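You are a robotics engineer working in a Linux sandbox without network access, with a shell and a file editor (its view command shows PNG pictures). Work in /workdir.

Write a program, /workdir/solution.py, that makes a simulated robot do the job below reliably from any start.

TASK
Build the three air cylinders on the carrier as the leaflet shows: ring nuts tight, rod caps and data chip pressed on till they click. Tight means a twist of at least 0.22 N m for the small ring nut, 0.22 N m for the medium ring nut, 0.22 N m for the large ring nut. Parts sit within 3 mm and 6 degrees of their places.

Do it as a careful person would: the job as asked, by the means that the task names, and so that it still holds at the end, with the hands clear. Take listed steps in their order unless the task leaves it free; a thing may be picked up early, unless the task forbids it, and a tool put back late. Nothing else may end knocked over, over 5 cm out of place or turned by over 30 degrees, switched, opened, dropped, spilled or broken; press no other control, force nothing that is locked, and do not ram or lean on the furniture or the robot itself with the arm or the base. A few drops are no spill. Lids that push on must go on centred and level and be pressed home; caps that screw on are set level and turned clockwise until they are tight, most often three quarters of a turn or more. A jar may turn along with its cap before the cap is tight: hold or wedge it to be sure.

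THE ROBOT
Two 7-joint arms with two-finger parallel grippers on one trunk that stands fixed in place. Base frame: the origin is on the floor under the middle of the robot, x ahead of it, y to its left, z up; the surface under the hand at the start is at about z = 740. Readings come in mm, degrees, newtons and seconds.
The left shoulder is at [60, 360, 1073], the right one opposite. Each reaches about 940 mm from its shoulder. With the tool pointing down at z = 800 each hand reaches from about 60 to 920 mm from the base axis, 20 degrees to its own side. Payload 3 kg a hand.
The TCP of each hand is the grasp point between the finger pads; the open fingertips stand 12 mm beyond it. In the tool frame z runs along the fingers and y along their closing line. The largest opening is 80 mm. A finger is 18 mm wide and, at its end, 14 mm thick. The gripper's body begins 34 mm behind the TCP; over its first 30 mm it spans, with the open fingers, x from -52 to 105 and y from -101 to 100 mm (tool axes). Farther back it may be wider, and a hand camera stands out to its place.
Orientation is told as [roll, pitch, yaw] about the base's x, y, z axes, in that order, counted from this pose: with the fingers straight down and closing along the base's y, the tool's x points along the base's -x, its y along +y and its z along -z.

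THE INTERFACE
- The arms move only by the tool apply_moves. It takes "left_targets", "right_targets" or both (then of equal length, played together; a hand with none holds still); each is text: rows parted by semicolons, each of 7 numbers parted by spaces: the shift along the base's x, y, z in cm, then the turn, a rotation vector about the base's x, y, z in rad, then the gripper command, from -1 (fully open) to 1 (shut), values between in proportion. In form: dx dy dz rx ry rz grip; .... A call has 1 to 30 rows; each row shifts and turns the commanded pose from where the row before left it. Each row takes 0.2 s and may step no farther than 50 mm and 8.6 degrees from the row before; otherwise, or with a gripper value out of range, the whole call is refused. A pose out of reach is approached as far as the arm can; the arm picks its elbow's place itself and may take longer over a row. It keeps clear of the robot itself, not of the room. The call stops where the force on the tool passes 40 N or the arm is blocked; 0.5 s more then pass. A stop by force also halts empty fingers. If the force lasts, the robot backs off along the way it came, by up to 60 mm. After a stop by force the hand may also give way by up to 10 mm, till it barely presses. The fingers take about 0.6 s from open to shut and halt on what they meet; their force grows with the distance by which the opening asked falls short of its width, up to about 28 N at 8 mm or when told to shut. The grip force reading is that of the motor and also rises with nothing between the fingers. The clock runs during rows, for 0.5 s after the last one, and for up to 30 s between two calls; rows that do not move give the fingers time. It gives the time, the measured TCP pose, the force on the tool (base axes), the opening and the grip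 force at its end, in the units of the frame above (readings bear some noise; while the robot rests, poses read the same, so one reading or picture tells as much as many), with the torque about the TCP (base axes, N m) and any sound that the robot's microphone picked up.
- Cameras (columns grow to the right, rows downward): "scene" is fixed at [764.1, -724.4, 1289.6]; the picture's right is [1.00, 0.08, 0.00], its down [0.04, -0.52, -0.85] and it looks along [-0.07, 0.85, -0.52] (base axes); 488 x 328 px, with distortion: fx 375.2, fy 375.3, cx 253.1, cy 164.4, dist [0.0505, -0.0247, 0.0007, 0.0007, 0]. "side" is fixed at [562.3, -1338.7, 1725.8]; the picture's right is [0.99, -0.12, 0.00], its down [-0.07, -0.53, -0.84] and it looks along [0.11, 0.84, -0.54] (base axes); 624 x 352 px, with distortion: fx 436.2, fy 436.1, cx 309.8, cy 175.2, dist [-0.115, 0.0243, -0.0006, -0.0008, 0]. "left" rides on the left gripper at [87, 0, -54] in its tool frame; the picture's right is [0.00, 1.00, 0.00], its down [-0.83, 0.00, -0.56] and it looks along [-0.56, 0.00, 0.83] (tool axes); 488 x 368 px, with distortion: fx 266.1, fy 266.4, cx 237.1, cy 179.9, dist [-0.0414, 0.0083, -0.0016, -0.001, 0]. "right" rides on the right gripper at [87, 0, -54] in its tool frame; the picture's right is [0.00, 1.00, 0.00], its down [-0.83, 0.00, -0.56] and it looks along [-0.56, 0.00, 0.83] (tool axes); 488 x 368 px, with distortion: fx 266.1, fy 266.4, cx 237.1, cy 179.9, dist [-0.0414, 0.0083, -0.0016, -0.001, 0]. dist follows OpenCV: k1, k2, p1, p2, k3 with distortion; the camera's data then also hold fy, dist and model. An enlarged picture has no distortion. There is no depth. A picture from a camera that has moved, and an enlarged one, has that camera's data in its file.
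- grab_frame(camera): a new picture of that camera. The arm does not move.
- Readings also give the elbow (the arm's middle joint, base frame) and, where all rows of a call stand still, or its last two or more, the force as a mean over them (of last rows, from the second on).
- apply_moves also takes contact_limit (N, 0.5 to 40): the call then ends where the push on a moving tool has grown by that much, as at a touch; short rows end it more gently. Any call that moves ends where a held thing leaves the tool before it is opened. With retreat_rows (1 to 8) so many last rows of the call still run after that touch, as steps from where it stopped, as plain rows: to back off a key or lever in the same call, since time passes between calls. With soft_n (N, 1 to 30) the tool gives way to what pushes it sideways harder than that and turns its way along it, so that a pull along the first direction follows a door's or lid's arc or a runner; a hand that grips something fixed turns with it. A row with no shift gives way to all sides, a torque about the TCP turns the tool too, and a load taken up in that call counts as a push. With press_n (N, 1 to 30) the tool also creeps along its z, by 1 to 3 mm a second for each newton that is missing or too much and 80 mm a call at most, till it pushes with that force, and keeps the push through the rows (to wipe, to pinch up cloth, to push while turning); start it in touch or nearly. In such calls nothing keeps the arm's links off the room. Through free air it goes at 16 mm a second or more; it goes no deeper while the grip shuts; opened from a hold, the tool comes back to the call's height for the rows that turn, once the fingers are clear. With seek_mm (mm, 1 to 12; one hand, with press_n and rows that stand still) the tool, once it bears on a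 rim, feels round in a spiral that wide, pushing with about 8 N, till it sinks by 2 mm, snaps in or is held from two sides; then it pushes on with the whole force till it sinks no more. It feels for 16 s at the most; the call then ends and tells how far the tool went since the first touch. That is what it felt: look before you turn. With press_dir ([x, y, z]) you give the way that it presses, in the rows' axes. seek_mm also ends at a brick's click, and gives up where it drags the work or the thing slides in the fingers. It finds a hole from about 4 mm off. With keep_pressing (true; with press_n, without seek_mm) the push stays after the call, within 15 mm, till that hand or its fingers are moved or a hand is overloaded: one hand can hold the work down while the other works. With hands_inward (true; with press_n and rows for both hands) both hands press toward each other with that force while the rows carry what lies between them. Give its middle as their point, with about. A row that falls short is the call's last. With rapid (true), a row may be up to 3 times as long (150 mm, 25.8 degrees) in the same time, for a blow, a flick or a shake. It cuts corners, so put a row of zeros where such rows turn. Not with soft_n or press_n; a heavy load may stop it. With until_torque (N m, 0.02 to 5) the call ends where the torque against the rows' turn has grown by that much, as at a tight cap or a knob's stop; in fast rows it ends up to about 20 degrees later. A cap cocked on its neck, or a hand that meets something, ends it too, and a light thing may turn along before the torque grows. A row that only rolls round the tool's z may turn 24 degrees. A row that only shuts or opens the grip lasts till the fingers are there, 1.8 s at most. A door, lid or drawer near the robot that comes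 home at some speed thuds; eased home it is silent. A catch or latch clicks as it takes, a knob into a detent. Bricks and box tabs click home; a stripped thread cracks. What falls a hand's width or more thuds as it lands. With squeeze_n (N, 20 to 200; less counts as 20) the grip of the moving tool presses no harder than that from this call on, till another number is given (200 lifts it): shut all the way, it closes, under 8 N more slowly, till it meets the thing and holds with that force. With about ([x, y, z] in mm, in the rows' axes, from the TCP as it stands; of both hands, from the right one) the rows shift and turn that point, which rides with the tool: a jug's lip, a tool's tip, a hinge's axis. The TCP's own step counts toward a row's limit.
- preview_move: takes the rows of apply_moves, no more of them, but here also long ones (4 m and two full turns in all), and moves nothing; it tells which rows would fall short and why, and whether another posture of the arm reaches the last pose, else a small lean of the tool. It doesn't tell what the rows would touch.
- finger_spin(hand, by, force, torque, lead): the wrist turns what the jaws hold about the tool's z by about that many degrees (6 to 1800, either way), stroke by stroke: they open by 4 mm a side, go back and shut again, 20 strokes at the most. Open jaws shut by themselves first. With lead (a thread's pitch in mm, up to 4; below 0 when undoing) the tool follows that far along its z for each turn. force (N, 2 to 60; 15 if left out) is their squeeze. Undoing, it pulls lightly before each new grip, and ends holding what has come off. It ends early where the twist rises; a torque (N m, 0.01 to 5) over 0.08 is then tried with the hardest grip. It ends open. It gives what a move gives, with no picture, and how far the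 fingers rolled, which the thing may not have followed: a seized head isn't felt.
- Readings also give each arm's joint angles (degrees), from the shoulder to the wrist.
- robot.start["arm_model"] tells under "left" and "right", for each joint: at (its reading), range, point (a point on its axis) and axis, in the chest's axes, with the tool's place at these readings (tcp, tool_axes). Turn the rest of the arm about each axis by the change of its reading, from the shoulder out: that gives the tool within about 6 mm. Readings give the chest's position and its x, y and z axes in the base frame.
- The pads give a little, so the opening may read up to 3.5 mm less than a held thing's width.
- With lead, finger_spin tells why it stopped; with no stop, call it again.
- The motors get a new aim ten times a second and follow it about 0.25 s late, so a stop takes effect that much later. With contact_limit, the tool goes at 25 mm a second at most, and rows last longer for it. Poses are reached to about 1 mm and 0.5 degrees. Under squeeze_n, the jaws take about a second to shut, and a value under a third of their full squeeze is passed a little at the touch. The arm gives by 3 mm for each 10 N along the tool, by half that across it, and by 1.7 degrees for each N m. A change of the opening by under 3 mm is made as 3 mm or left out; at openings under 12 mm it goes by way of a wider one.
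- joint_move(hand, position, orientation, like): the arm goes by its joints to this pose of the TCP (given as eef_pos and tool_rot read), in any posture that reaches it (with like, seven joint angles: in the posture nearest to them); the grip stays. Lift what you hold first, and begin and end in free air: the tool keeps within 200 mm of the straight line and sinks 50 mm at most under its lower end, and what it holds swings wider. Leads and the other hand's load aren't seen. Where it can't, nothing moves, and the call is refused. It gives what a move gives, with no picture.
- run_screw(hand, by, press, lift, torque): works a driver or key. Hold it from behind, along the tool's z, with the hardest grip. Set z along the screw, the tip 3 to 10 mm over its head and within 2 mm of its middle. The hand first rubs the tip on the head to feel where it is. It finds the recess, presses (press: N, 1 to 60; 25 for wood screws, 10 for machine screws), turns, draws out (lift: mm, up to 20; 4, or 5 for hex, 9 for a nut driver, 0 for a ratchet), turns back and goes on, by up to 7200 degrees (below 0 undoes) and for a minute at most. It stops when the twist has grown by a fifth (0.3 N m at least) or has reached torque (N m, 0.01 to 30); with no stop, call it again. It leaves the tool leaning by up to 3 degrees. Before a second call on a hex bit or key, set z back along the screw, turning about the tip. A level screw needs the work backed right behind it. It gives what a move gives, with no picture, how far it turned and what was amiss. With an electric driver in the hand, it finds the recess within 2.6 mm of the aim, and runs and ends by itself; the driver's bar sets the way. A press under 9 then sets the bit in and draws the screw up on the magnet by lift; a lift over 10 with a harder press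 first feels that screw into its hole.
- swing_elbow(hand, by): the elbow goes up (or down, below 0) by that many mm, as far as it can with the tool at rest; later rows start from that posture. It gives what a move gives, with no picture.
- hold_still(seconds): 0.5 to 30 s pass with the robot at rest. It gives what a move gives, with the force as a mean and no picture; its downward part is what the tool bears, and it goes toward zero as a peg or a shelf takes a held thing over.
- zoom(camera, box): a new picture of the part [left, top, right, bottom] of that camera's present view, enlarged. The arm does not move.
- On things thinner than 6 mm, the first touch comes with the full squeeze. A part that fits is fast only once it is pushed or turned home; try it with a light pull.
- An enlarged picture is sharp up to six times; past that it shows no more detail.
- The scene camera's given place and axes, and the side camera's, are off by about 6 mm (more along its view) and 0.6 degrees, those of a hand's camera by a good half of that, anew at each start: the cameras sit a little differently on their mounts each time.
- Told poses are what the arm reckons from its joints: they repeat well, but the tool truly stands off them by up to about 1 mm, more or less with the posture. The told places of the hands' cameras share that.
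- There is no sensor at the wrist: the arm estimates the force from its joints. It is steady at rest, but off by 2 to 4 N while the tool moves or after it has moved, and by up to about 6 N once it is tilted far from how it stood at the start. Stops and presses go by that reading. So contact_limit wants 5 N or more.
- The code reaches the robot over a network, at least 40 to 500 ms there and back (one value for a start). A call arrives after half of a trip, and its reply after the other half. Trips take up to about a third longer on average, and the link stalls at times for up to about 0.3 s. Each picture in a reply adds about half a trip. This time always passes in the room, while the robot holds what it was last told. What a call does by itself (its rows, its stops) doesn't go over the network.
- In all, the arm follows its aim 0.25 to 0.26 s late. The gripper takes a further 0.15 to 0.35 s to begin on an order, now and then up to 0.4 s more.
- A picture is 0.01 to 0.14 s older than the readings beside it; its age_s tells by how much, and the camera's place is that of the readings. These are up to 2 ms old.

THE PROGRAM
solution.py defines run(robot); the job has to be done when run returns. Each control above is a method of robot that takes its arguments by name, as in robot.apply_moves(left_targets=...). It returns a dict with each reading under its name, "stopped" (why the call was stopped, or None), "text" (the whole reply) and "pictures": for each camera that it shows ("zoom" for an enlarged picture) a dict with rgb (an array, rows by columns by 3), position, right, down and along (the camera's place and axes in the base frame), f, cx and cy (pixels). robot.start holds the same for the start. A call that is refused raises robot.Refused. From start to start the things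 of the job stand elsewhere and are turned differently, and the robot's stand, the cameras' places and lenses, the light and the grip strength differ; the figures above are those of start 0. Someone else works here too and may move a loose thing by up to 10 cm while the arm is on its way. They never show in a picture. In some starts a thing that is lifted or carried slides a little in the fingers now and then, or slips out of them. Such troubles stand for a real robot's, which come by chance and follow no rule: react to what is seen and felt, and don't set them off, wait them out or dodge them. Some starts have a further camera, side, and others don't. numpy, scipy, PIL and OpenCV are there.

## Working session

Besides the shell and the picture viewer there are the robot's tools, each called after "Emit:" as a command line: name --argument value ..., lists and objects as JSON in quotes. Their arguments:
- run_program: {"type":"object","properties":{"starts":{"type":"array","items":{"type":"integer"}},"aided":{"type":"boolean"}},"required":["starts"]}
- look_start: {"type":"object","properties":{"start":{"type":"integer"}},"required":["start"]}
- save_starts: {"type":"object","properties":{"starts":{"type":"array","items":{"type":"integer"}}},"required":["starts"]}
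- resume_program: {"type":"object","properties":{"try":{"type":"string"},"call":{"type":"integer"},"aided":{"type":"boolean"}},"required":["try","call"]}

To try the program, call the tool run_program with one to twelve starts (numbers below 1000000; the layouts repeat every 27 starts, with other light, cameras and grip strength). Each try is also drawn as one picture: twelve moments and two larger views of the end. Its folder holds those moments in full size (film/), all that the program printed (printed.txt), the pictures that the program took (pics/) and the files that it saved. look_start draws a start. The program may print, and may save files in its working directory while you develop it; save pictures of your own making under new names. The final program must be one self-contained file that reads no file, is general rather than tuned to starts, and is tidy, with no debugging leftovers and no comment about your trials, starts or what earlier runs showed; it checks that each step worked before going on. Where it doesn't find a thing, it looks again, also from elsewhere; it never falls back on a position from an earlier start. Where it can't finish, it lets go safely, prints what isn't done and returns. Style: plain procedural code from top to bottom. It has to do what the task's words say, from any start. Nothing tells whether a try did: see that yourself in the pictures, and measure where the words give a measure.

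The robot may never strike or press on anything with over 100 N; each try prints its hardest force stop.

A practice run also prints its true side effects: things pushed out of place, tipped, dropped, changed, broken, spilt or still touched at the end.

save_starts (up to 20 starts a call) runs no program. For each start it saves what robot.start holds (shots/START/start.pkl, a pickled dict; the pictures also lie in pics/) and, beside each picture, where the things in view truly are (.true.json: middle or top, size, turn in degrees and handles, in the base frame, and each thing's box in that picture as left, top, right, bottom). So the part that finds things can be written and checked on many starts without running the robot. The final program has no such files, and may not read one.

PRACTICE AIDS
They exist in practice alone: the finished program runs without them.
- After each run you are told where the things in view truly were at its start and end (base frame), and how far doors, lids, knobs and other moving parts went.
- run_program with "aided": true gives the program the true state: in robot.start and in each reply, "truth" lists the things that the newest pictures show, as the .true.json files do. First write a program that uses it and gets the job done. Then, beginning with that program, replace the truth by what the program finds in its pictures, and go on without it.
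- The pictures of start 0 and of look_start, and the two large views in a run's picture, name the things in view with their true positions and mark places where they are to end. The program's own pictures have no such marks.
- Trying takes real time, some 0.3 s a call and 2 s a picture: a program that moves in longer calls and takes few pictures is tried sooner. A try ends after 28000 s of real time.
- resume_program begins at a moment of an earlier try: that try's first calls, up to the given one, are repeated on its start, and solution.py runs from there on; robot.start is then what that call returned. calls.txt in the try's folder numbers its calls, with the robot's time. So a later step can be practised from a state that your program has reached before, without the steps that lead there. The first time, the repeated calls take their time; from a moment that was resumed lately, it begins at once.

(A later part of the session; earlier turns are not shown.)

```bash
cd /workdir && cat src/45_calib.py src/47_survey.py
```

```text
# ---------------------------------------------------------------- calibrating the hand cameras

def pad_outline(opening):
    """The dark pads' lower and outer edges on the camera's side, in the tool's frame."""
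    h = opening / 2
    return np.vstack([edge for s in (1, -1) for edge in (
        line_edge([7.5, s * (h + 1.5), 10.6], [7.5, s * (h + 8), 10.6], [0, 0, -1], BLACK, .5),
        line_edge([8.75, s * (h + 9.5), -3], [7.6, s * (h + 9.6), 9], [0, -s, 0], BLACK, 1))])


def solve_mount(views, pad_view):
    """How the camera sits, from views of the carrier and of the pads: (mount, carrier, support)."""
    carrier, told = world.carrier, world.mount[pad_view.hand]
    rows, seen, yaws = [], [], []
    for view in views:
        pos, axes, support = fit_part(carrier, [view], (6, 6, 5, .01, .01, .6), pivot=middle(carrier))
        if support > .5:
            rows.append(np.hstack([-view.tool, np.eye(3)]))
            seen.append(pos - carrier.pos)
            yaws.append(bearing(axes[:, 0]))
    if len(rows) < 3:
        return None, None, 0.0
    first = np.linalg.lstsq(np.vstack(rows + [np.diag([.02] * 5 + [.2])]), np.concatenate(seen + [np.zeros(6)]),
                            rcond=None)[0]

    def placed(x):
        return carrier.pos + x[6:9], about_z(x[9])

    def carrier_target(view):
        def pixels_for(x, points):
            return project(view, placed(x)[0] + points @ placed(x)[1].T, mounted(view, x))
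        return (colour_planes(view, .7), pixels_per_mm(view, carrier.pos),
                lambda x: outline(carrier, *placed(x), view), pixels_for)

    def pad_pixels(x, points):
        return project(pad_view, pad_view.tcp + (points + [0, x[10], 0]) @ pad_view.tool.T, mounted(pad_view, x))

    prior = np.array([*told, 0, 0, 0, np.median(yaws), 0])
    x = prior + np.array([*first[:3], 0, 0, 0, *first[3:], 0, 0])
    spread = np.array([4, 4, 4, .6, .6, .6, 30, 30, 5, 5, 1])
    targets = [carrier_target(view) for view in views]
    x, _ = refine(targets, x, np.concatenate([x[:3], prior[3:]]), spread, (2.0, 1.2))
    pad_edges, pad_planes = pad_outline(pad_view.opening), colour_planes(pad_view, .7)
    rise = np.arange(-12, 12.1, .4)[:, None] * np.array([0, 0, -1, 0, 0, 0, 0, 0, 1, 0, 0])
    pixel_sets = np.stack([pad_pixels(x + r, pad_edges[:, :3]) for r in rise], 1)
    scores = edge_scores(colour_planes(pad_view, 2.0), pad_edges, lambda p: pad_pixels(x, p), pixel_sets, 20)
    x = x + rise[scores.argmax()]
    targets.append((pad_planes, pixels_per_mm(pad_view, pad_view.tcp), lambda x: pad_edges, pad_pixels))
    x, support = refine(targets, x, prior, spread, (1.5, 1.0, .7, .6))
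    return x[:6], make_fixture("carrier", placed(x)[0], x[9]), support


def calibrate(hand):
    """Looks at the carrier from three sides and works out how the hand's camera sits."""
    side, views = SIDE[hand], []
    world.opening[hand] = 44.0
    offset = np.array([-35.0, 0]) if hand == "left" else np.array([-85.0, -85])
    for yaw in (0, 65 * side, -65 * side):
        pose = within_reach(hand, np.array([*on_carrier(offset, 145), yaw, 0]))
        travel(hand, pose)
        spots = ([-12, 45], [0, -50]) if hand == "left" else ([-5, -45],)
        views += [look_at(hand, on_carrier(xy, POCKET_TOP), 62) for xy in spots]
        if yaw == 0:
            pad_view = look_at(hand, pose[:3] - 5 * UP, 32)
    mount, carrier, support = solve_mount(views, pad_view)
    if support < .6:
        raise Trouble(f"the {hand} camera could not be calibrated on the carrier")
    world.mount[hand], world.carrier, world.table = mount, carrier, carrier.pos[2]


# ---------------------------------------------------------------- finding things

# The tilts at which a part is tried, group by group, when it may lean on something.
LEANS = ((0, 15, 30), (45, 60, 75), (90, 105, 120), (135, 155, 180))


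def table_spots(xs, ys, step):
    x, y = np.meshgrid(np.arange(*xs, step), np.arange(*ys, step))
    return np.stack([x.ravel(), y.ravel(), np.full(x.size, world.table)], 1)


def open_picture(view):
    """1 where the picture may show something new, 0 where the fingers or known parts cover it."""
    shapes = [view.tcp + box_surface(np.array(low) - 1.5, np.array(high) + 1.5, 99) @ view.tool.T
              for low, high in finger_boxes(view.opening)]
    for part in world.parts:
        for r, *ends in solids_of(part) if part.pos is not None else ():
            rims = np.vstack([ring_edge(r, z, 0, (0, 0), 9)[:, :3] for z in ends])
            shapes.append(part.pos + rims @ part.axes.T)
    mask = np.ones(view.rgb.shape[:2], np.float32)
    for shape in shapes:
        if ((shape - view.eye) @ view.axes[2]).min() > 5:
            cv2.fillConvexPoly(mask, cv2.convexHull(project(view, shape).astype(np.int32)), 0)
    return cv2.copyMakeBorder(mask[2:-2, 2:-2], 2, 2, 2, 2, cv2.BORDER_CONSTANT, value=0)


def scan(view, outlines, eye, spots, yaws, gap):
    """How well the view bears out each of the outlines at each spot, turned there by its yaw."""
    planes, mask = colour_planes(view, .5), open_picture(view)
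    contrast = .3 * np.percentile(planes[..., BRIGHT], 70)
    for edges in outlines:
        across = unit(np.cross(edges[:, 3:6], edges[:, :3] - eye))
        across *= np.where((across * edges[:, 6:9]).sum(1) < 0, -gap, gap)[:, None]
        pairs = np.stack([edges[:, :3] + across, edges[:, :3] - across], 1).astype(np.float32)
        keep = np.arange(len(spots))
        for stride in (max(1, len(edges) // 11), 1):
            colours, scores = edges[::stride, 9], np.zeros(len(spots))
            x, y, z = np.moveaxis(pairs[::stride, :, None], -1, 0)
            for some in np.array_split(keep, 1 + len(keep) * len(colours) // 150000):
                c, s = np.cos(np.radians(yaws[some])), np.sin(np.radians(yaws[some]))
                pixels = project(view, np.stack([x * c - y * s, x * s + y * c, z + 0 * c], -1) + spots[some])
                values = pick_plane(planes, pixels, colours)
                step = (values[:, 0] - values[:, 1]) / contrast
                step = np.where(colours[:, None] == EITHER, np.abs(step), step)
                scores[some] = (np.tanh(step) * sample(mask, pixels[:, 0])).mean(0)
            keep = np.argsort(-scores)[:max(200, len(spots) // 25)]
        yield scores


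def find_fixture(kind, views, xs, step):
    """The carrier or the leaflet, or None if the views do not show it."""
    spots, turns = table_spots(xs, (-300, 550), step), np.arange(-30, 31, step / 2)
    spots, yaws = np.repeat(spots, len(turns), 0), np.tile(turns, len(spots))
    thing, eye = make_fixture(kind, spots[0], 0), np.array([-300.0, 0, 330])
    scores = sum(next(scan(view, [shown_edges(thing, eye, 4)], eye, spots, yaws, .5 * step)) for view in views)
    thing = make_fixture(kind, spots[scores.argmax()], yaws[scores.argmax()])
    thing.pos, thing.axes, support = fit_part(thing, views, (5, 5, .01, .01, .01, 2))
    return thing if scores.max() > .25 and support > .4 else None


def template(part, axes, eye):
    """The outline of a part that is turned so and rests on the table, seen from the spot under its middle."""
    stand_in, pos = copy(part), resting(part, axes)
    stand_in.foot = part.foot if tilt_of(axes) > 70 else 0.0
    edges = own_outline(stand_in, (eye - pos) @ axes, 4.0 if part.radius > 14 else 2.5)
    edges[:, :9] = (edges[:, :9].reshape(-1, 3) @ axes.T).reshape(-1, 9)
    edges[:, :3] += pos
    return edges


def proposals(view, part, spots, tilts):
    """The likeliest poses in a view of a part that has one of these tilts: (score, pos, axes)."""
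    counts = 1 + (np.sin(np.radians(tilts)) * (59.5 if part.height > 50 else 23.5)).astype(int)
    turns = [about_z(heading) @ turn([0, tilt, 0]) for tilt, count in zip(tilts, counts)
             for heading in np.arange(count) * 360 / count]
    facing, eye = bearing((view.eye - spots).T), np.array([220.0, 0, 330])
    scores = np.array(list(scan(view, [template(part, axes, eye) for axes in turns], eye, spots, facing,
                                1.2 if part.kind == "piston" else 2.0)))
    choice, scores, found = scores.argmax(0), scores.max(0), []
    for _ in range(3):
        best = scores.argmax()
        axes = about_z(facing[best]) @ turns[choice[best]]
        found.append((scores[best], spots[best] + resting(part, axes), axes))
        scores[apart(spots, spots[best]) < 22] = 0
    return found


def recognise(view, part, place, tilts, free=False):
    """Tries the part near that place in a close-up, with one of these tilts: (support, pos, axes, part)."""
    spots = table_spots(place[0] + np.array([-24, 25]), place[1] + np.array([-24, 25]), 2.0 if free else 1.5)
    trial = copy(part)
    score, trial.pos, trial.axes = proposals(view, part, spots, tilts)[0]
    if score < .05:
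        return 0.0, trial.pos, trial.axes, part
    pos, axes, support = fit_resting(trial, view, 2.0 if free else 1.2, free)
    shown = len(outline(part, pos, axes, view)) / len(own_outline(part, (view.eye - pos) @ axes, 1.2))
    possible = free or carrier_gap(part_points(part, pos, axes)).min() > -3
    return support * min(1.0, shown / .7) * possible, pos, axes, part


def missing():
    return [part for part in world.parts if part.pos is None]


def loose():
    """The parts that are neither fitted nor held."""
    return [part for part in world.parts if not part.fitted and all(part is not p for p in world.held.values())]


def taken(place, *leave_out):
    """Whether a known part stands at that place."""
    known = obstacles(*leave_out)
    return (apart(known[:, :2], place[:2]) < known[:, 2] + 3).any()


def open_spots(view):
    """Places on the table that the view shows."""
    spots = table_spots((500, 1020), (-420, 720), 2.5)
    spots = spots[in_picture(view, project(view, spots))]
    back = (spots - world.leaflet.pos) @ world.leaflet.axes[:, 0]
    sight = view.eye + (spots - view.eye) * np.array([.55, .7, .85, 1])[:, None, None]
    covered = (back > -5) & (leaflet_gap(sight.reshape(-1, 3)).reshape(4, -1) < 8).any(0)
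    return spots[~covered]


def identify(view, part, place, toppled):
    """Which of the parts of this one's colour a close-up shows, and how it rests: (support, pos, axes, part)."""
    dark = (BLACK, EITHER)
    rivals = [p for p in loose() if (p.colour == part.colour or p.colour in dark and part.colour in dark)
              and (p.pos is None or apart(p.pos, place) < 130 or not toppled)]
    best = max((recognise(view, p, place, [tilt]) for p in rivals for tilt in p.tilts[:3 if toppled else 1]),
               key=lambda found: found[0])
    if toppled and best[0] < .9:
        leaning = max((recognise(view, part, place, tilts, True) for tilts in LEANS), key=lambda found: found[0])
        return leaning if leaning[0] > best[0] + .1 else best
    return best


def find_parts(hand, toppled=False):
    """Looks for the missing parts from where the hand is; they stand on the table unless they may have toppled."""
    view, tried = grab(hand), []
    spots = open_spots(view)
    spots = spots if toppled else spots[carrier_gap(spots) > 6]
    ranked = [(score, part, pos + axes[:, 2] * part.height / 2) for part in missing()
              for tilt in part.tilts[:3 if toppled else 1] for score, pos, axes in proposals(view, part, spots, [tilt])]
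    for score, part, place in sorted(ranked, key=lambda r: -r[0]):
        again = any(p is part and apart(place, other) < 12 for p, other in tried)
        if score < (.08 if part.kind == "piston" else .2) or part.pos is not None or taken(place) or again:
            continue
        tried.append((part, place))
        close = look_at(hand, place, max(part.radius + .35 * part.height + 14, 42))
        support, pos, axes, winner = identify(close, part, place, toppled)
        sure = support > (.82 if winner.kind == "rod cap" or winner.pos is not None else .7)
        if sure and not taken(pos + axes[:, 2] * winner.height / 2, winner):
            winner.pos, winner.axes = pos, axes


def look_out(hand, x, y, yaw=0.0):
    world.opening[hand] = 80.0
    travel(hand, within_reach(hand, np.array([x, y, world.table + 270, yaw, 0])))


def search(lookouts, toppled=False):
    """Looks round the table from one place after another until every part is found."""
    for hand, x, y, yaw in lookouts:
        if missing():
            park(OTHER[hand])
            look_out(hand, x, y, yaw)
            find_parts(hand, toppled)
    if missing():
        raise Trouble(f"the {missing()[0].name} is nowhere to be seen")


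def close_up(hand, part, margin):
    return look_at(hand, middle(part), part.radius + part.height * .35 + margin + 4)


def spot_part(hand, part, shift=3.0):
    """Looks at a resting part from where the hand is and corrects its pose. Gives whether it is there."""
    pos, axes, support = fit_resting(part, close_up(hand, part, 2.5 * shift), shift)
    if support > .45:
        part.pos, part.axes = pos, axes
    return support > .45


def look_round(place):
    """Checks the loose parts round a place from above, and looks for all that are missing."""
    x, y, _ = place
    hand = "left" if y > -20 else "right"
    near = [(hand, max(x - back, 470), y + aside, yaw)
            for back, aside, yaw in ((100, 0, 0), (60, 80, -40), (60, -80, 40))]
    park(OTHER[hand])
    look_out(*near[0])
    for part in loose():
        if part.pos is not None and apart(part.pos, place) < 150 and not spot_part(hand, part):
            part.pos = None
    search(near + list(LOOKOUTS), True)


def find_again(part):
    """Looks for a lost part, first round the place where it was last."""
    place, part.pos, part.fitted = part.pos, None, False
    for hand in SIDE:
        pose = aim_of(hand)
        if pose[2] < world.table + 150:
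            move(hand, within_reach(hand, raised(pose, world.table + 150 - pose[2])))
    look_round(place)


def survey():
    """Finds the carrier, calibrates both cameras on it, and finds the leaflet and the parts."""
    world.carrier = find_fixture("carrier", [grab("left")], (600, 920), 4.0)
    for x, y in ((600, 200), (640, 60), (640, 380)):
        if world.carrier is None:
            send("right", leg(aim_of("right"), parking("right")))
            send("left", leg(aim_of("left"), np.array([x, y, world.table + 270, 0, 0])))
            world.carrier = find_fixture("carrier", [grab("left")], (600, 920), 4.0)
    if world.carrier is None:
        raise Trouble("the carrier is nowhere to be seen")
    park("left")
    calibrate("right")
    look_out("right", 590, -130)
    calibrate("left")
    views = [grab("right")]
    for x, y in ((600, 300), (680, 170), (680, 420)):
        if world.leaflet is None:
            look_out("left", x, y)
            views.append(grab("left"))
            world.leaflet = find_fixture("leaflet", views, (760, 1100), 6.0)
    if world.leaflet is None:
        raise Trouble("the leaflet is nowhere to be seen")
    find_parts("right")
    find_parts("left")
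    search(LOOKOUTS)
    world.front = min(part.pos[0] for part in world.parts)
```

```bash
cd /workdir && cat src/50_handle.py
```

```text
# ---------------------------------------------------------------- choosing a grasp

def span_of(part):
    """The diameter that the fingers take on a part, the way it rests."""
    return part.width if upright(part) else 2 * next(r for r, _, top in part.solid if top > part.waist)


def grasp_pose(part, yaw, pitch, short=0.0, aside=0.0):
    """The pose that takes a part; the hand may stop a little short of its axis, or stand to one side."""
    slant = np.radians(abs(pitch))
    tip = 12.2 * np.cos(slant) + 9 * np.sin(slant)
    if upright(part):
        floor = 10.8 if part.kind == "guide bush" else 3.0
        point = part.pos + UP * max(part.hold - 12.2 + min(tip, 12.2) - (3 if pitch else 0), floor + tip)
        short += 3 * np.sin(slant)
    else:
        point = part.pos + part.waist * part.axes[:, 2]
        point[2] = max(point[2] + 2, part.pos[2] - underside(part, part.axes) + 1.5 + tip)
    return np.array([*(point + about_z(yaw) @ [-np.sign(pitch) * short, aside, 0]), yaw, pitch])


def grasp_room(hand, part, pose, opening, columns):
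    """The least gap round the hand while it takes the part."""
    points = np.vstack([hand_points(hand, pose, width) for width in np.arange(opening, span_of(part), -20)])
    body = points[((points - pose[:3]) @ tool_axes(pose))[:, 2] < -33]
    if body[:, 2].min() < world.table + 4:
        return 0.0
    return min(clearance(points, columns), clearance(body, columns_of(part)) + 3)


def grip_on(part, tcp, tool):
    return (part.pos - tcp) @ tool, tool.T @ part.axes


def pose_for(grip, pos, yaw):
    """The hand's pose at that yaw which holds a part upright at pos."""
    lean = grip[1][:, 2]
    pose = np.array([0, 0, 0, yaw, np.degrees(np.arctan2(-lean[0], -lean[2]))])
    pose[4] *= abs(pose[4]) > 1.2
    pose[:3] = pos - tool_axes(pose) @ grip[0]
    return pose


def standing_pose(part, grip, place, yaw):
    """The pose that stands a held part at a place, as near to upright as the table lets the hand lean."""
    pose, tips = pose_for(grip, place, yaw), np.array([[9, 0, 12.2], [-9, 0, 12.2]])
    pose[4] = np.clip(pose[4], -72, 72)
    while True:
        pos, axes = carried(pose, grip)
        pose[:3] += place + UP * underside(part, axes) - pos
        down = -tool_axes(pose)[2]
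        lacking = place[2] - pose[2] + max((tips @ down).max() + 1.2, (BODY @ down).max() + 5.5)
        if lacking < 5 or abs(pose[4]) < 2:
            return raised(pose, max(lacking, 0))
        pose[4] -= 2 * np.sign(pose[4])


def direct(hand, part, pitch):
    """Whether a part that is taken so can be fitted without being set down first."""
    return hand == "left" and not pitch and upright(part)


def grasp_options(hand, part, pitch):
    """The hand's grasps at that pitch that are within reach: (cost, pose, opening)."""
    ahead, span = bearing(part.pos - SHOULDER[hand]), span_of(part)
    yaws = ahead + SIDE[hand] * np.arange(-200, 100, 8)
    if abs(part.axes[2, 2]) < .97:
        yaws = ahead + wrap(bearing(part.axes[:, 2]) - ahead, 180) + np.array([-180, 0, 180])
    for yaw in yaws:
        pose = grasp_pose(part, yaw, pitch)
        short = 5.0 if pitch and upright(part) and stretch(hand, pose) > 708 else 0.0
        cost = strain(hand, grasp_pose(part, yaw, pitch, short)) + (0 if direct(hand, part, pitch) else 9)
        if cost < np.inf and not upright(part):
            grip = grip_on(part, pose[:3], tool_axes(pose))
            stood = carried(standing_pose(part, grip, part.pos, yaw), grip)[1]
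            cost += np.degrees(np.arccos(min(1.0, stood[2, 2]))) / 2
        for play, aside in ((16, 0), (9, 0), (9, 10), (9, -10), (9, 20), (9, -20)) if cost < np.inf else ():
            if not aside or part.height < 20 and span + play + 2 * abs(aside) <= 80:
                yield (cost + (16 - play) / 3 + abs(aside) / 4, grasp_pose(part, yaw, pitch, short, aside),
                       min(80.0, span + play + 2 * abs(aside)))


def grasps(part, *leave_out, hands=tuple(SIDE), pitches=(0, 12, -12, 22, -22, 27, 32, -32, 42, -42, -50, -58)):
    """Ways to take the part where it rests, best first."""
    columns, found, best = obstacles(part, *leave_out), [], -np.inf
    options = [(*option, hand) for hand in hands for pitch in pitches for option in grasp_options(hand, part, pitch)]
    for cost, pose, opening, hand in sorted(options, key=lambda option: option[0]):
        if 14.5 - cost < best - 2:
            break
        room = grasp_room(hand, part, pose, opening, columns)
        if room > 2:
            merit = min(room, 12) + min(room, 25) / 10 - 3 * max(0.0, 5 - room) - cost
            found.append(SimpleNamespace(merit=merit, room=room, hand=hand, pose=pose, opening=opening,
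                                         direct=direct(hand, part, pose[4])))
            best = max(best, merit)
    return sorted(found, key=lambda grasp: -grasp.merit)


def room_for(ways):
    return ways[0].room if ways else 0.0


def hover(part, pose):
    """The pose from which the hand comes down on a part."""
    return raised(pose, max(25.0, columns_of(part)[:, 3].max() + 28 - pose[2]))


# ---------------------------------------------------------------- taking and setting down parts

def check_grip(hand, part):
    """Looks how the part sits in the fingers. Gives whether it was seen there."""
    tcp, tool = tool_of(hand)
    part.pos, part.axes = tcp + tool @ part.grip[0], tool @ part.grip[1]
    view, best = close_up(hand, part, 8), (None, None, 0.0)
    for spread in ((1.5, .7, 1.5, .3, 2, 1.5), (3, .7, 5, .3, 7, 3)):
        spread = (*spread[:5], spread[5] if part.foot else .01)
        fit = fit_part(part, [view], spread, tool, tcp + 3 * tool[:, 2])
        best = fit if fit[2] > best[2] + .05 else best
        if best[2] > .75:
            break
    if best[2] > .4:
        part.pos, part.axes = best[:2]
        part.grip = grip_on(part, tcp, tool)
    return best[2] > .4


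def pick(part, ways):
    """Takes the part with the best of the grasps that the arm reaches. Gives that grasp."""
    for grasp in ways[:12]:
        park(OTHER[grasp.hand])
        if in_reach(grasp.hand, hover(part, grasp.pose), grasp.pose):
            break
    else:
        raise Trouble(f"neither hand can get at the {part.name}")
    hand, planned = grasp.hand, middle(part)
    world.opening[hand], part.span = grasp.opening, span_of(part)
    travel(hand, hover(part, grasp.pose))
    if not spot_part(hand, part):
        raise Lost(part, "is not where it was")
    pose = grasp.pose + np.array([*(middle(part) - planned), 0, 0])
    blocked = move(hand, raised(hover(part, pose), -5), pose, step=5, contact_limit=10)
    if not blocked or pose_of(hand)[2] < pose[2] + 1.5:
        set_fingers(hand, 0)
    if world.opening[hand] or not -4.5 < opening_of(hand) - part.span < 1.3:
        set_fingers(hand, grasp.opening)
        move(hand, hover(part, pose), step=15)
        raise Lost(part, "did not come between the fingers")
    tcp, tool = tool_of(hand)
    part.pos = part.pos - tool[:, 1] * ((middle(part) - tcp) @ tool[:, 1])
    spot_part(hand, part, .8)
    part.grip, world.held[hand] = grip_on(part, tcp, tool), part
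    move(hand, raised(aim_of(hand), 15), step=8)
    check_grip(hand, part)
    return grasp


def let_go(hand, part, rise=30.0):
    part.pos, part.axes = carried(pose_of(hand), part.grip)
    world.held[hand] = None
    set_fingers(hand, part.span + 10)
    move(hand, raised(aim_of(hand), 8), raised(aim_of(hand), rise), step=15)


def free_spot(hand, part, keep_from=None):
    """Where the hand can set its part down for the left hand to take it upright: (place, yaw)."""
    columns, stand_in, found = obstacles(part), make_part(part.kind, part.size), []
    spots = table_spots((world.front, 800), (-240, 600), 15.0)
    gaps = (apart(spots[:, None, :2], columns[:, :2]) - columns[:, 2]).min(1)
    gaps = np.min([gaps, carrier_gap(spots) - 10, leaflet_gap(spots) - 40], 0) - part.radius
    usable = (gaps > 12) & (np.maximum(apart(spots, SHOULDER["left"]), apart(spots, SHOULDER[hand])) < 770)
    if keep_from is not None:
        usable &= (apart(spots, keep_from) > 160) & (apart(spots, on_carrier(SOCKET, 0)) > 160)
    merit = np.minimum(gaps, 45) - apart(spots, part.pos) / 40
    for index in [i for i in np.argsort(-merit) if usable[i]][:150:5]:
        stand_in.pos = spots[index]
        taking = room_for(grasps(stand_in, part, hands=["left"], pitches=[0]))
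        yaws = bearing(stand_in.pos - SHOULDER[hand]) + SIDE[hand] * np.arange(-180, 100, 20)
        poses = [standing_pose(part, part.grip, stand_in.pos, yaw) for yaw in yaws]
        costs = [strain(hand, pose) + abs(pose[3] - aim_of(hand)[3]) / 30 for pose in poses]
        for cost, pose in sorted(zip(costs, poses), key=lambda option: option[0]):
            if cost < np.inf and (room := min(taking, grasp_room(hand, stand_in, pose, part.span + 10, columns))) > 2:
                if room > 8 and in_reach(hand, raised(pose, 14), pose):
                    return stand_in.pos, pose[3]
                found.append((room, stand_in.pos, pose))
    for _, place, pose in sorted(found, key=lambda option: -option[0])[:12]:
        if in_reach(hand, raised(pose, 14), pose):
            return place, pose[3]
    raise Trouble(f"there is no room to set the {part.name} down")


def set_down(hand, part, keep_from=None):
    """Stands the held part on a free spot; one that tips onto its foot there is looked up afresh."""
    place, yaw = free_spot(hand, part, keep_from)
    travel(hand, raised(standing_pose(part, part.grip, place, yaw), 14))
    seen = check_grip(hand, part)
    pose = standing_pose(part, part.grip, place, yaw)
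    move(hand, raised(pose, 5), raised(pose, -1), step=2.5, contact_limit=8)
    let_go(hand, part)
    if seen and part.axes[2, 2] > .995:
        part.pos[2], part.axes = place[2], about_z(bearing(part.axes[:, 0]))
    else:
        find_again(part)


def fetch(part):
    """Ends with the left hand holding the part upright; first moves it, or a neighbour, where that is needed."""
    for _ in range(7):
        ways = grasps(part)
        if room_for(ways) < 8:
            look_round(part.pos)
            ways = grasps(part)
        near = [p for p in loose() if p is not part and apart(p.pos, part.pos) < 150]
        if room_for(ways) < 5 and room_for(grasps(part, *near)) > room_for(ways) + 2:
            near.sort(key=lambda p: apart(p.pos, part.pos) / p.height)
            neighbour = next((p for p in near if room_for(grasps(p)) > room_for(ways) + 2), None)
            if neighbour is not None:
                set_down(pick(neighbour, grasps(neighbour)).hand, neighbour, part.pos)
                continue
        grasp = pick(part, ways)
        if grasp.direct:
            return
        set_down(grasp.hand, part)
    raise Trouble(f"the {part.name} cannot be taken upright")
```

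```bash
cd /workdir && cat src/60_build.py src/90_run.py; cat dev.py xd.py xh.py off.py
```

```text
# ---------------------------------------------------------------- fitting the parts

# Heights of a part's foot over the table: where it passes a rod's tip or a rim, and where it sits.
GATES = {"data chip": [18], "barrel": [20], "piston": [74], "spring": [118], "guide bush": [118, 74],
         "ring nut": [118, 77], "rod cap": [118]}
SEAT = {"data chip": 12, "barrel": 12, "piston": 22, "spring": 34, "guide bush": 68, "ring nut": 65, "rod cap": 109}
# How low the fingers take each part, and by how much it may stop short of that.
DEPTH = {"data chip": (11, 5.5), "barrel": (11.2, 2.8), "piston": (21.2, 2.8), "spring": (56, 2.5),
         "guide bush": (67.2, 2.8), "ring nut": (67.6, 4.5), "rod cap": (108, 5.5)}
THREAD_START, THREAD_PITCH, OVER_RODS = 69.6, 1.5, 86.7
# The twist (N m) that a nut is turned to, and the least that is accepted at each further go.
FIRM_TWIST, ENOUGH_TWIST = .38, (.3, .3, .3, .27, .27, .24, .24)


def part_of(kind, size):
    return next(part for part in world.parts if (part.kind, part.size) == (kind, size))


def place_of(part, height):
    """A point at that height on the axis along which the part goes in."""
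    if part.kind in ("data chip", "barrel"):
        return on_carrier(SOCKET if part.kind == "data chip" else POCKETS[part.size], height)
    base = part_of("barrel" if part.kind in ("piston", "ring nut") else "piston", part.size)
    return np.array([*base.pos[:2], world.table + height])


def fitting_pose(part, height):
    """The left hand's pose that has the part on its axis, with its foot at that height."""
    yaw = bearing(world.carrier.axes[:, 0])
    if part.foot:
        yaw = wrap(yaw - bearing((TOOL_DOWN @ part.grip[1])[:, 0]) + 10, 90) - 10
    return pose_for(part.grip, place_of(part, height), yaw)


def foot_of(part):
    """Where the held part's foot is, counted from the table under its place."""
    return carried(pose_of("left"), part.grip)[0] - place_of(part, 0)


def line_up(part):
    """Brings the held part over its place."""
    first = GATES[part.kind][0]
    travel("left", fitting_pose(part, first + 12))
    if not check_grip("left", part) or abs(fitting_pose(part, first)[4]) > 5:
        raise Stuck(f"the {part.name} sits askew in the fingers")
    move("left", fitting_pose(part, first + 5), step=4)


def centre(part, gate, nudge):
    """Takes out what the arm has strayed from the part's axis, just above that height."""
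    for height in (gate + 3.5, gate + 2.5):
        error = np.array([*nudge, height]) - foot_of(part)
        if np.linalg.norm(error[:2]) > .55:
            move("left", aim_of("left") + np.array([*(error * [.8, .8, 1]), 0, 0]), contact_limit=9)


def lower(part, height):
    """Lowers the held part's foot to that height. Gives by how much it has stopped short."""
    start, way = aim_of("left"), foot_of(part)[2] - height
    poses = leg(start, raised(start, -min(way, 10.0)), 2.5)
    if way > 10:
        poses += leg(poses[-1], raised(start, -way), 5)
    send("left", poses + poses[-1:], contact_limit=9)
    return foot_of(part)[2] - height


def insert(part):
    """Lowers the held part into its place; where it sticks, lifts it, looks and aims anew."""
    gates, (depth, slack), nudge = GATES[part.kind], DEPTH[part.kind], np.zeros(2)
    for attempt in range(4):
        line_up(part)
        for gate, goal in zip(gates, [g + 5 for g in gates[1:]] + [depth]):
            centre(part, gate, nudge)
            if lower(part, goal) > slack:
                break
        if attempt > 1 and foot_of(part)[2] > depth + slack and part.kind != "ring nut":
            send("left", [aim_of("left")] * 4, press_n=9, seek_mm=4)
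            lower(part, depth)
        if foot_of(part)[2] < depth + slack:
            return
        nudge = -.7 * unit(foot_of(part)[:2] - nudge) if attempt else nudge
        move("left", raised(aim_of("left"), gates[0] + 12 - foot_of(part)[2]), step=8)
    raise Stuck(f"the {part.name} does not go in")


def settle(part, height):
    part.pos, part.axes, part.fitted = place_of(part, height), world.carrier.axes, True


def height_of(part):
    """Looks at a part on its axis. Gives its foot's height, or None if it is not seen there."""
    pos, axes, support = fit_part(part, [close_up("left", part, 6)], (.5, .5, 2, .01, .01, .01))
    return pos[2] - world.table if support > .45 else None


def over_place(part, height):
    """The left hand's upright pose on the part's axis, with the TCP at that height."""
    return np.array([*place_of(part, height), bearing(world.carrier.axes[:, 0]), 0])


def clicked():
    return any("snap" in sound or "click" in sound for sound in world.heard)


def press(*forces):
    """Presses down, harder each time, until it clicks; then eases off."""
    for force in forces:
        send("left", [aim_of("left")] * 8, press_n=force)
        if clicked():
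            break
    send("left", [raised(aim_of("left"), .25 * force)] * 2)


def press_home(part):
    """Presses a part on till it clicks: in the fingers, and failing that with the shut fingertips on its top."""
    if world.held["left"] is not None:
        if not clicked():
            press(15, 22)
        let_go("left", part, 22)
    if not clicked():
        top = SEAT[part.kind] + part.height + 12.2
        check_fitted(part, 4.5)
        travel("left", over_place(part, top + 10))
        set_fingers("left", 0)
        move("left", over_place(part, top), step=2.5, contact_limit=8)
        press(22, 30, 30)
        move("left", over_place(part, top + 15), step=8)
        set_fingers("left", part.span + 10)
    if not clicked():
        raise Trouble(f"the {part.name} does not click on")


def straddle(part, height):
    """Sets the open fingers round the nut at that height, coming round the way that tightens it."""
    pose = over_place(part, max(height + part.hold, OVER_RODS))
    world.held["left"] = None
    set_fingers("left", part.span + 10)
    move("left", raised(aim_of("left"), 5), pose + [0, 0, 5, 12, 0])
    move("left", pose, step=3, contact_limit=8)


def spin(by, **options):
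    """Turns the nut with light fingers while the hand sinks along. Gives whether the nut resisted."""
    lead = np.clip((pose_of("left")[2] - world.table - OVER_RODS) / 3, .5, THREAD_PITCH) * np.sign(by)
    take_reply("left", world.robot.finger_spin(hand="left", by=by, force=15, lead=float(lead), **options), True)
    world.held["left"], world.opening["left"] = None, opening_of("left")
    world.yaw["left"] = bearing(world.aim["left"][0] - SHOULDER["left"]) + reading("left", "joint angles")[6]
    return "twist" in (world.reply["stopped"] or "")


def wrench(part):
    """Turns the nut on in small steps with the full grip. Gives the greatest twist that it bore."""
    idle = peak = reading("left", "moment")[2]
    set_fingers("left", 0)
    for _ in range(26):
        send("left", [aim_of("left") - [0, 0, 0, 1.5, 0]])
        peak = max(peak, reading("left", "moment")[2])
        if peak > idle + FIRM_TWIST:
            break
    set_fingers("left", part.span + 10)
    return peak - max(idle, reading("left", "moment")[2])


def tighten(part):
    """Runs the nut down to its seat and turns it until it bears well over the twist that is asked for."""
    seat, height = SEAT[part.kind], THREAD_START
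    for enough in ENOUGH_TWIST:
        if world.held["left"] is None or abs(pose_of("left")[4]) > 1.5 or pose_of("left")[2] < world.table + 88:
            straddle(part, height)
        resisted = spin(min(round(360 * max(height - seat, .5) / THREAD_PITCH) + 150, 1500))
        settle(part, seat + 1)
        height = height_of(part)
        if height is None:
            raise Lost(part, "is not on its thread")
        if height < seat + 2.5:
            straddle(part, seat)
            if wrench(part) > enough:
                return let_go("left", part, 22)
        elif resisted:
            spin(-360, torque=.5)
    raise Trouble(f"the {part.name} does not get tight")


def check_fitted(part, within=2.5):
    """Looks whether a released part sits in its place, if need be from other sides."""
    seat, first = SEAT[part.kind], aim_of("left")
    for swing in (0, 40, -40):
        if swing:
            travel("left", np.array([*first[:2], world.table + 150, swing, 0]))
        settle(part, seat)
        height = height_of(part)
        if height is not None and abs(height - seat) < within:
            spot_part("left", part, .8)
            return
    raise Lost(part, "does not sit in its place")


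def check_dropped(part):
    """Looks that a released spring has left the fingers and sunk into its barrel."""
    for height in (DEPTH[part.kind][0], foot_of(part)[2]):
        settle(part, height)
        if height_of(part) is not None:
            raise Lost(part, "has not sunk into its barrel")
    settle(part, SEAT[part.kind])


def fit_in(part):
    """Takes a part from the table and fits it."""
    fetch(part)
    world.heard = []
    try:
        insert(part)
    except Lost:
        if apart(part.pos, place_of(part, 0)) > 3 or part.pos[2] > world.table + GATES[part.kind][0]:
            raise
        set_fingers("left", part.span + 10)
    if part.kind == "ring nut":
        tighten(part)
    elif part.kind in ("data chip", "rod cap"):
        press_home(part)
    else:
        let_go("left", part, 40 if part.kind == "spring" else 22)
    if part.kind == "spring":
        check_dropped(part)
    else:
        check_fitted(part)


# ---------------------------------------------------------------- the whole job

def begin(robot):
    world.robot, world.reply = robot, robot.start
    world.lens = {hand: robot.start["pictures"][hand] for hand in SIDE}
    world.mount = {hand: told_mount(world.lens[hand], hand) for hand in SIDE}
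    world.opening = {hand: 80.0 for hand in SIDE}
    world.aim = {hand: tool_of(hand) for hand in SIDE}
    world.yaw = {hand: 0.0 for hand in SIDE}
    world.held = {hand: None for hand in SIDE}
    world.heard = []
    world.table, world.front, world.carrier, world.leaflet = 740.0, 500.0, None, None
    world.parts = [make_part("data chip", 0)] + [make_part(kind, size) for kind in STEPS for size in range(3)]


def build(part):
    """Fits one part; takes it afresh if it sticks, and finds it again if it gets lost on the way."""
    for _ in range(6):
        try:
            if world.held["left"] is not None:
                set_down("left", part)
            return fit_in(part)
        except Stuck as stuck:
            print(f"{stuck}; taking it afresh")
        except Lost as lost:
            print(f"{lost}; looking for it")
            find_again(lost.part)
    raise Trouble(f"the {part.name} could not be fitted")


def withdraw():
    """Puts down whatever is held and takes both hands away from the work."""
    for hand in SIDE:
        try:
            if world.held[hand] is not None:
                set_down(hand, world.held[hand])
            if world.carrier is not None:
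                park(hand)
        except (Trouble, world.robot.Refused) as trouble:
            print(f"the {hand} hand could not withdraw: {trouble}")


def run(robot):
    begin(robot)
    done = 0
    try:
        survey()
        for part in world.parts:
            build(part)
            done += 1
    except (Trouble, robot.Refused) as trouble:
        print(f"stopped: {trouble}")
    withdraw()
    if done < len(world.parts):
        print("not done: " + ", ".join(part.name for part in world.parts[done:]))
    else:
        print("the three cylinders are built")
# ---- development only
import pickle, time, os, sys
np.set_printoptions(precision=2,suppress=True,linewidth=200)
DEV=SimpleNamespace(n=0,calls=0,fits=[],truth={},was=set())
def P(name): return next(p for p in world.parts if p.name==name)
def st(h='left'):
    r=world.reply
    extra=' | '.join(l for l in r['text'].split('\n') if not l.startswith(('left_','right_','chest','time_s')) and 'joints allow' not in l)
    extra=extra.replace('the force on the tool changed by as much as was asked; the commanded pose now lies on the row\'s line, as far along as the tool got','touch')
    return f"[{DEV.calls}] t={r['time_s']} {pose_of(h)} F={r[h+'_wrist_force']} M={r[h+'_moment']} j={[round(v) for v in r[h+'_joint angles']]} w={r[h+'_grip_width']} gf={r[h+'_finger_force']} {extra}"
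class Counter:
    def __init__(s,r): s._r=r; s.start=r.start; s.Refused=r.Refused
    def __getattr__(s,n):
        f=getattr(s._r,n)
        def g(**k):
            r=f(**k); DEV.calls+=1
            for t in r.get('truth',[]) if isinstance(r,dict) else []:
                c=np.array(t['centre'],float); old=DEV.truth.get(t['name']); DEV.truth[t['name']]=c
                held=any(p is not None and p.name==t['name'] for p in world.held.values())
                if old is not None and np.linalg.norm(c-old)>3 and not held and t['name'] not in DEV.was: print(f'!! [{DEV.calls}] moved',t['name'],old,'->',c,{k:v for k,v in t.items() if k not in('name','centre','box')})
                (DEV.was.add if held else DEV.was.discard)(t['name'])
            DEV.was|={p.name for p in world.held.values() if p is not None}
            if r.get('stopped') or 'heard' in r['text']: print(f'!  [{DEV.calls}]',str(r.get('stopped'))[:110],[l for l in r['text'].splitlines() if l.startswith('heard')])
            return r
        return g
def overlay(view,part,pos,axes):
    im=np.ascontiguousarray(view.rgb[:,:,::-1])
    e=outline(part,pos,axes,view)
    for u,v in project(view,pos+e[:,:3]@axes.T): cv2.circle(im,(int(u*16),int(v*16)),12,(0,255,0),-1,cv2.LINE_AA,4)
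    return im
_fit_part=fit_part
def fit_part(part,views,spread,frame=None,pivot=None):
    pos,axes,sup=_fit_part(part,views,spread,frame,pivot)
    if part.kind not in('carrier','leaflet') and getattr(DEV,'verbose',True):
        DEV.n+=1
        os.makedirs('fits',exist_ok=True)
        im=overlay(views[0],part,pos,axes); cv2.putText(im,f'{DEV.n} {part.name} {sup:.2f}',(4,28),0,.6,(0,255,255),2)
        cv2.imwrite(f'fits/{DEV.n:03d}.jpg',im)
        print(f'   fit {DEV.n} {part.name}{" (held)" if frame is not None else ""} sup={sup:.2f} pos={pos} d={pos-part.pos} tilt={np.degrees(axes[:2,2])} yaw={bearing(axes[:,0]):.1f}')
        if sup<.72: pickle.dump((part,[vars(v) for v in views],spread,frame,pivot,world.parts,(pos,axes,sup)),open(f'fits/{DEV.n:03d}.pkl','wb'))
    return pos,axes,sup
def save(tag):
    d={k:v for k,v in vars(world).items() if k not in('robot','reply')}
    pickle.dump((d,DEV.calls,DEV.n),open(f'state_{tag}.pkl','wb')); print(f'== state {tag} at call {DEV.calls}')
def restore(robot,path):
    d,DEV.calls,DEV.n=pickle.load(open('/workdir/runs/'+path,'rb'))
    vars(world).update(d); world.robot=Counter(robot); world.reply=robot.start
    for i,p in enumerate(world.parts):
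        q=make_part(p.kind,p.size); q.span=q.width
        for a in ('pos','axes','fitted','grip','span'):
            if hasattr(p,a): setattr(q,a,getattr(p,a))
        world.parts[i]=q
        for h in SIDE:
            if world.held[h] is p: world.held[h]=q
    if not hasattr(world,'yaw'): world.yaw={h:SIDE[h]*reading(h,'joint angles')[6] for h in SIDE}
    world.carrier.name='carrier'; world.leaflet.name='leaflet'
def rel(part): return foot_of(part)
def tr(word):
    for t in world.robot.grab_frame(camera='left').get('truth',[]):
        if word in t['name']: print('   T',t['name'],t['centre'],t['yaw'],t['tilt'],{k:v for k,v in t.items() if k not in('name','centre','yaw','tilt','size','foot_top_z')})
# ---- logging wrappers (development only)
def _wrap(name,after):
    f=globals()[name]
    def g(*a,**k):
        r=f(*a,**k); after(r,*a,**k); return r
    globals()[name]=g
def _surveyed(r):
    DEV.verbose=True
    print('survey',world.reply['time_s'],round(time.process_time()),world.carrier.pos,world.leaflet.pos,round(bearing(world.leaflet.axes[:,0])))
    for t in world.robot.start.get('truth',[]):
        d=P(t['name']).pos[:2]-t['centre'][:2]
        if np.linalg.norm(d)>3: print('  off',t['name'],d)
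    save('survey')
_wrap('survey',_surveyed)
_wrap('line_up',lambda r,part:print('LINED',part.name,rel(part),part.grip[0],st()))
_wrap('lower',lambda r,part,h:print('LOW',round(r,1),rel(part),st()))
_wrap('press',lambda r,*f:print('PRESSED',f,st()))
_wrap('centre',lambda r,part,g,n:print('CENTRED',g,n,rel(part)))
_wrap('look_round',lambda r,p:print('!! LOOKED ROUND',p))
_wrap('spin',lambda r,*a,**k:print('SPIN',a,st()))
_wrap('wrench',lambda r,*a,**k:print('WRENCH',round(r,2),st()))
_wrap('pick',lambda r,part,*a:print('PICKED',r.hand,part.name,f'room {r.room:.0f}',part.grip[0],st(r.hand)))
_wrap('set_down',lambda r,hand,part,*a:print('SET',hand,part.name,part.pos))
_wrap('let_go',lambda r,hand,part,*a:print('LETGO',hand,'tilt',round(np.degrees(np.arccos(min(1,part.axes[2,2])))),'wound',round(winding(hand,pose_of(hand))),'bend',round(forearm_slope(hand,pose_of(hand))-pose_of(hand)[4]*np.cos(np.radians(winding(hand,pose_of(hand))))),st(hand)))
_wrap('build',lambda r,part:save(part.name.replace(' ','_')))
_find_again=find_again
def find_again(part):
    print('!!! LOST',part.name,part.pos,st(),st('right')); save(f'lost{DEV.calls}')
    for t in world.robot.grab_frame(camera='scene').get('truth',[]):
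        if t['name']==part.name or t.get('tilt'): print('   T',t)
    _find_again(part); print('!!! FOUND',part.name,middle(part),part.axes[:,2])
_run=run
def job(robot): _run(Counter(robot))
def run(robot):
    DEV.verbose=False
    out=sys.stdout; sys.stdout=open('log.txt','w',buffering=1)
    try: job(robot)
    except Exception:
        import traceback; traceback.print_exc(file=sys.stdout); print('stopped: CRASH',repr(sys.exc_info()[1]))
    finally:
        sys.stdout=out
        L=open('log.txt').read().splitlines()
        for l in [l for l in L if l.startswith(('!! [','!!! L','stopped','not done','the '))][-5:]: print(l[:170])
        print('cpu',round(time.process_time()))
# ---- practice harness: lets parts fall on the way to exercise the recovery
H=SimpleNamespace(rng=None,done=set(),dead=set(),share=.6,seed=1,only=None)
_send=send
def send(hand,poses,**k):
    part=world.held[hand]
    if part is not None and not k and sys._getframe(1).f_code.co_name=='travel' and part.name not in H.done:
        H.done.add(part.name)
        if H.rng.random()<H.share:
            n=int(H.rng.integers(0,max(1,min(18,len(poses)-6))))
            some=(leg(aim_of(hand),poses[0],45,8)+poses[1:])[:n+4]
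            rows=rows_for(hand,some)[f'{hand}_targets'].split('; ')
            rows=[r if i<n else ' '.join(r.split()[:6]+[f'{1-min(80,part.span+14)/40:.4f}']) for i,r in enumerate(rows)]
            reply=world.robot.apply_moves(**{f'{hand}_targets':'; '.join(rows)})
            world.aim[hand],world.yaw[hand]=(some[-1][:3],tool_axes(some[-1])),some[-1][3]
            take_reply(hand,reply)
            world.held[hand],world.opening[hand]=None,min(80.,part.span+10)
            part.pos,part.axes=carried(pose_of(hand),part.grip)
            print('DROP',part.name,'row',n,'of',len(poses),part.pos)
            raise Lost(part,'was let fall')
    return _send(hand,poses,**k)
_build=build
def build(part):
    if part.kind!='data chip' and part.size in H.dead: return
    try: _build(part)
    except Trouble as t:
        print('stopped: FAIL',part.name,t); save(f'fail{DEV.calls}')
        if part.kind!='data chip': H.dead.add(part.size)
        for h in SIDE:
            if world.held[h] is not None: world.held[h]=None; set_fingers(h,80)
        T={t['name']:t for t in world.robot.grab_frame(camera='scene').get('truth',[])}
        for p in missing():
            p.pos=np.array([*T[p.name]['centre'][:2],world.table]) if p.name in T else np.array([300.,900,740]); p.axes=np.eye(3)
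            if p.kind!='data chip': H.dead.add(p.size)
def job(robot):
    H.rng=np.random.default_rng([H.seed,int(robot.start['pictures']['left']['rgb'].sum())])
    _run(Counter(robot))
def run(robot):
    DEV.verbose=False
    out=sys.stdout; sys.stdout=open('log.txt','w',buffering=1)
    try: job(robot)
    except Exception:
        import traceback; traceback.print_exc(file=sys.stdout); print('stopped: CRASH',repr(sys.exc_info()[1]))
    finally:
        sys.stdout=out
        L=open('log.txt').read().splitlines()
        print('drops',sum(l.startswith('DROP') for l in L),'cpu',round(time.process_time()))
        for l in [l for l in L if l.startswith('stopped')][-4:]: print(l[:120])
import sys,pickle,json,glob,time,os
exec(''.join(open(f).read() for f in sorted(glob.glob('/workdir/src/*.py'))))
np.set_printoptions(precision=2,suppress=True,linewidth=200)
def fresh(p):
    q=make_part(p.kind,p.size)
    for a in ('pos','axes','fitted','grip','span'):
        if hasattr(p,a): setattr(q,a,getattr(p,a))
    return q
def load_state(path):
    d,_,_=pickle.load(open('/workdir/runs/'+path,'rb')); vars(world).update(d)
    old=world.parts; world.parts=[fresh(p) for p in old]
    world.held={h:next((q for p,q in zip(old,world.parts) if p is world.held[h]),None) for h in SIDE}
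    world.carrier.name='carrier'; world.leaflet.name='leaflet'
def P(name): return next(p for p in world.parts if p.name==name)
def disk_view(path,hand,opening=80.):
    j=json.load(open(path[:-4]+'.json')); j['rgb']=cv2.imread(path)[:,:,::-1].copy()
    u,_,vt=np.linalg.svd(np.array([j['right'],j['down'],j['along']],float)); A=u@vt; e=np.array(j['position'],float)
    L=world.lens[hand]; u,_,vt=np.linalg.svd(np.array([L['right'],L['down'],L['along']],float)); A0=u@vt
    v=SimpleNamespace(rgb=j['rgb'],hand=hand,f=np.array([j['f'],j.get('fy',j['f'])]),dist=j.get('dist'),centre=np.array([j['cx'],j['cy']])-.5,opening=opening)
    v.tool=A.T@A0@TOOL_DOWN; v.tcp=e-v.tool@np.array([87.,0,-54])
    v.eye,v.axes=mounted(v,world.mount[hand]); return v
def pics(run): return sorted(glob.glob(f'/workdir/runs/{run}/pics/*.png'),key=lambda f:int(os.path.basename(f).split('_')[0]))
def draw(view,pts,col=(0,255,0),im=None,scale=1):
    if im is None: im=cv2.resize(np.ascontiguousarray(view.rgb[:,:,::-1]),None,fx=scale,fy=scale,interpolation=cv2.INTER_CUBIC)
    for u,v in (project(view,pts)+.5)*scale-.5: cv2.circle(im,(int(u*16),int(v*16)),12,col,-1,cv2.LINE_AA,4)
    return im
```

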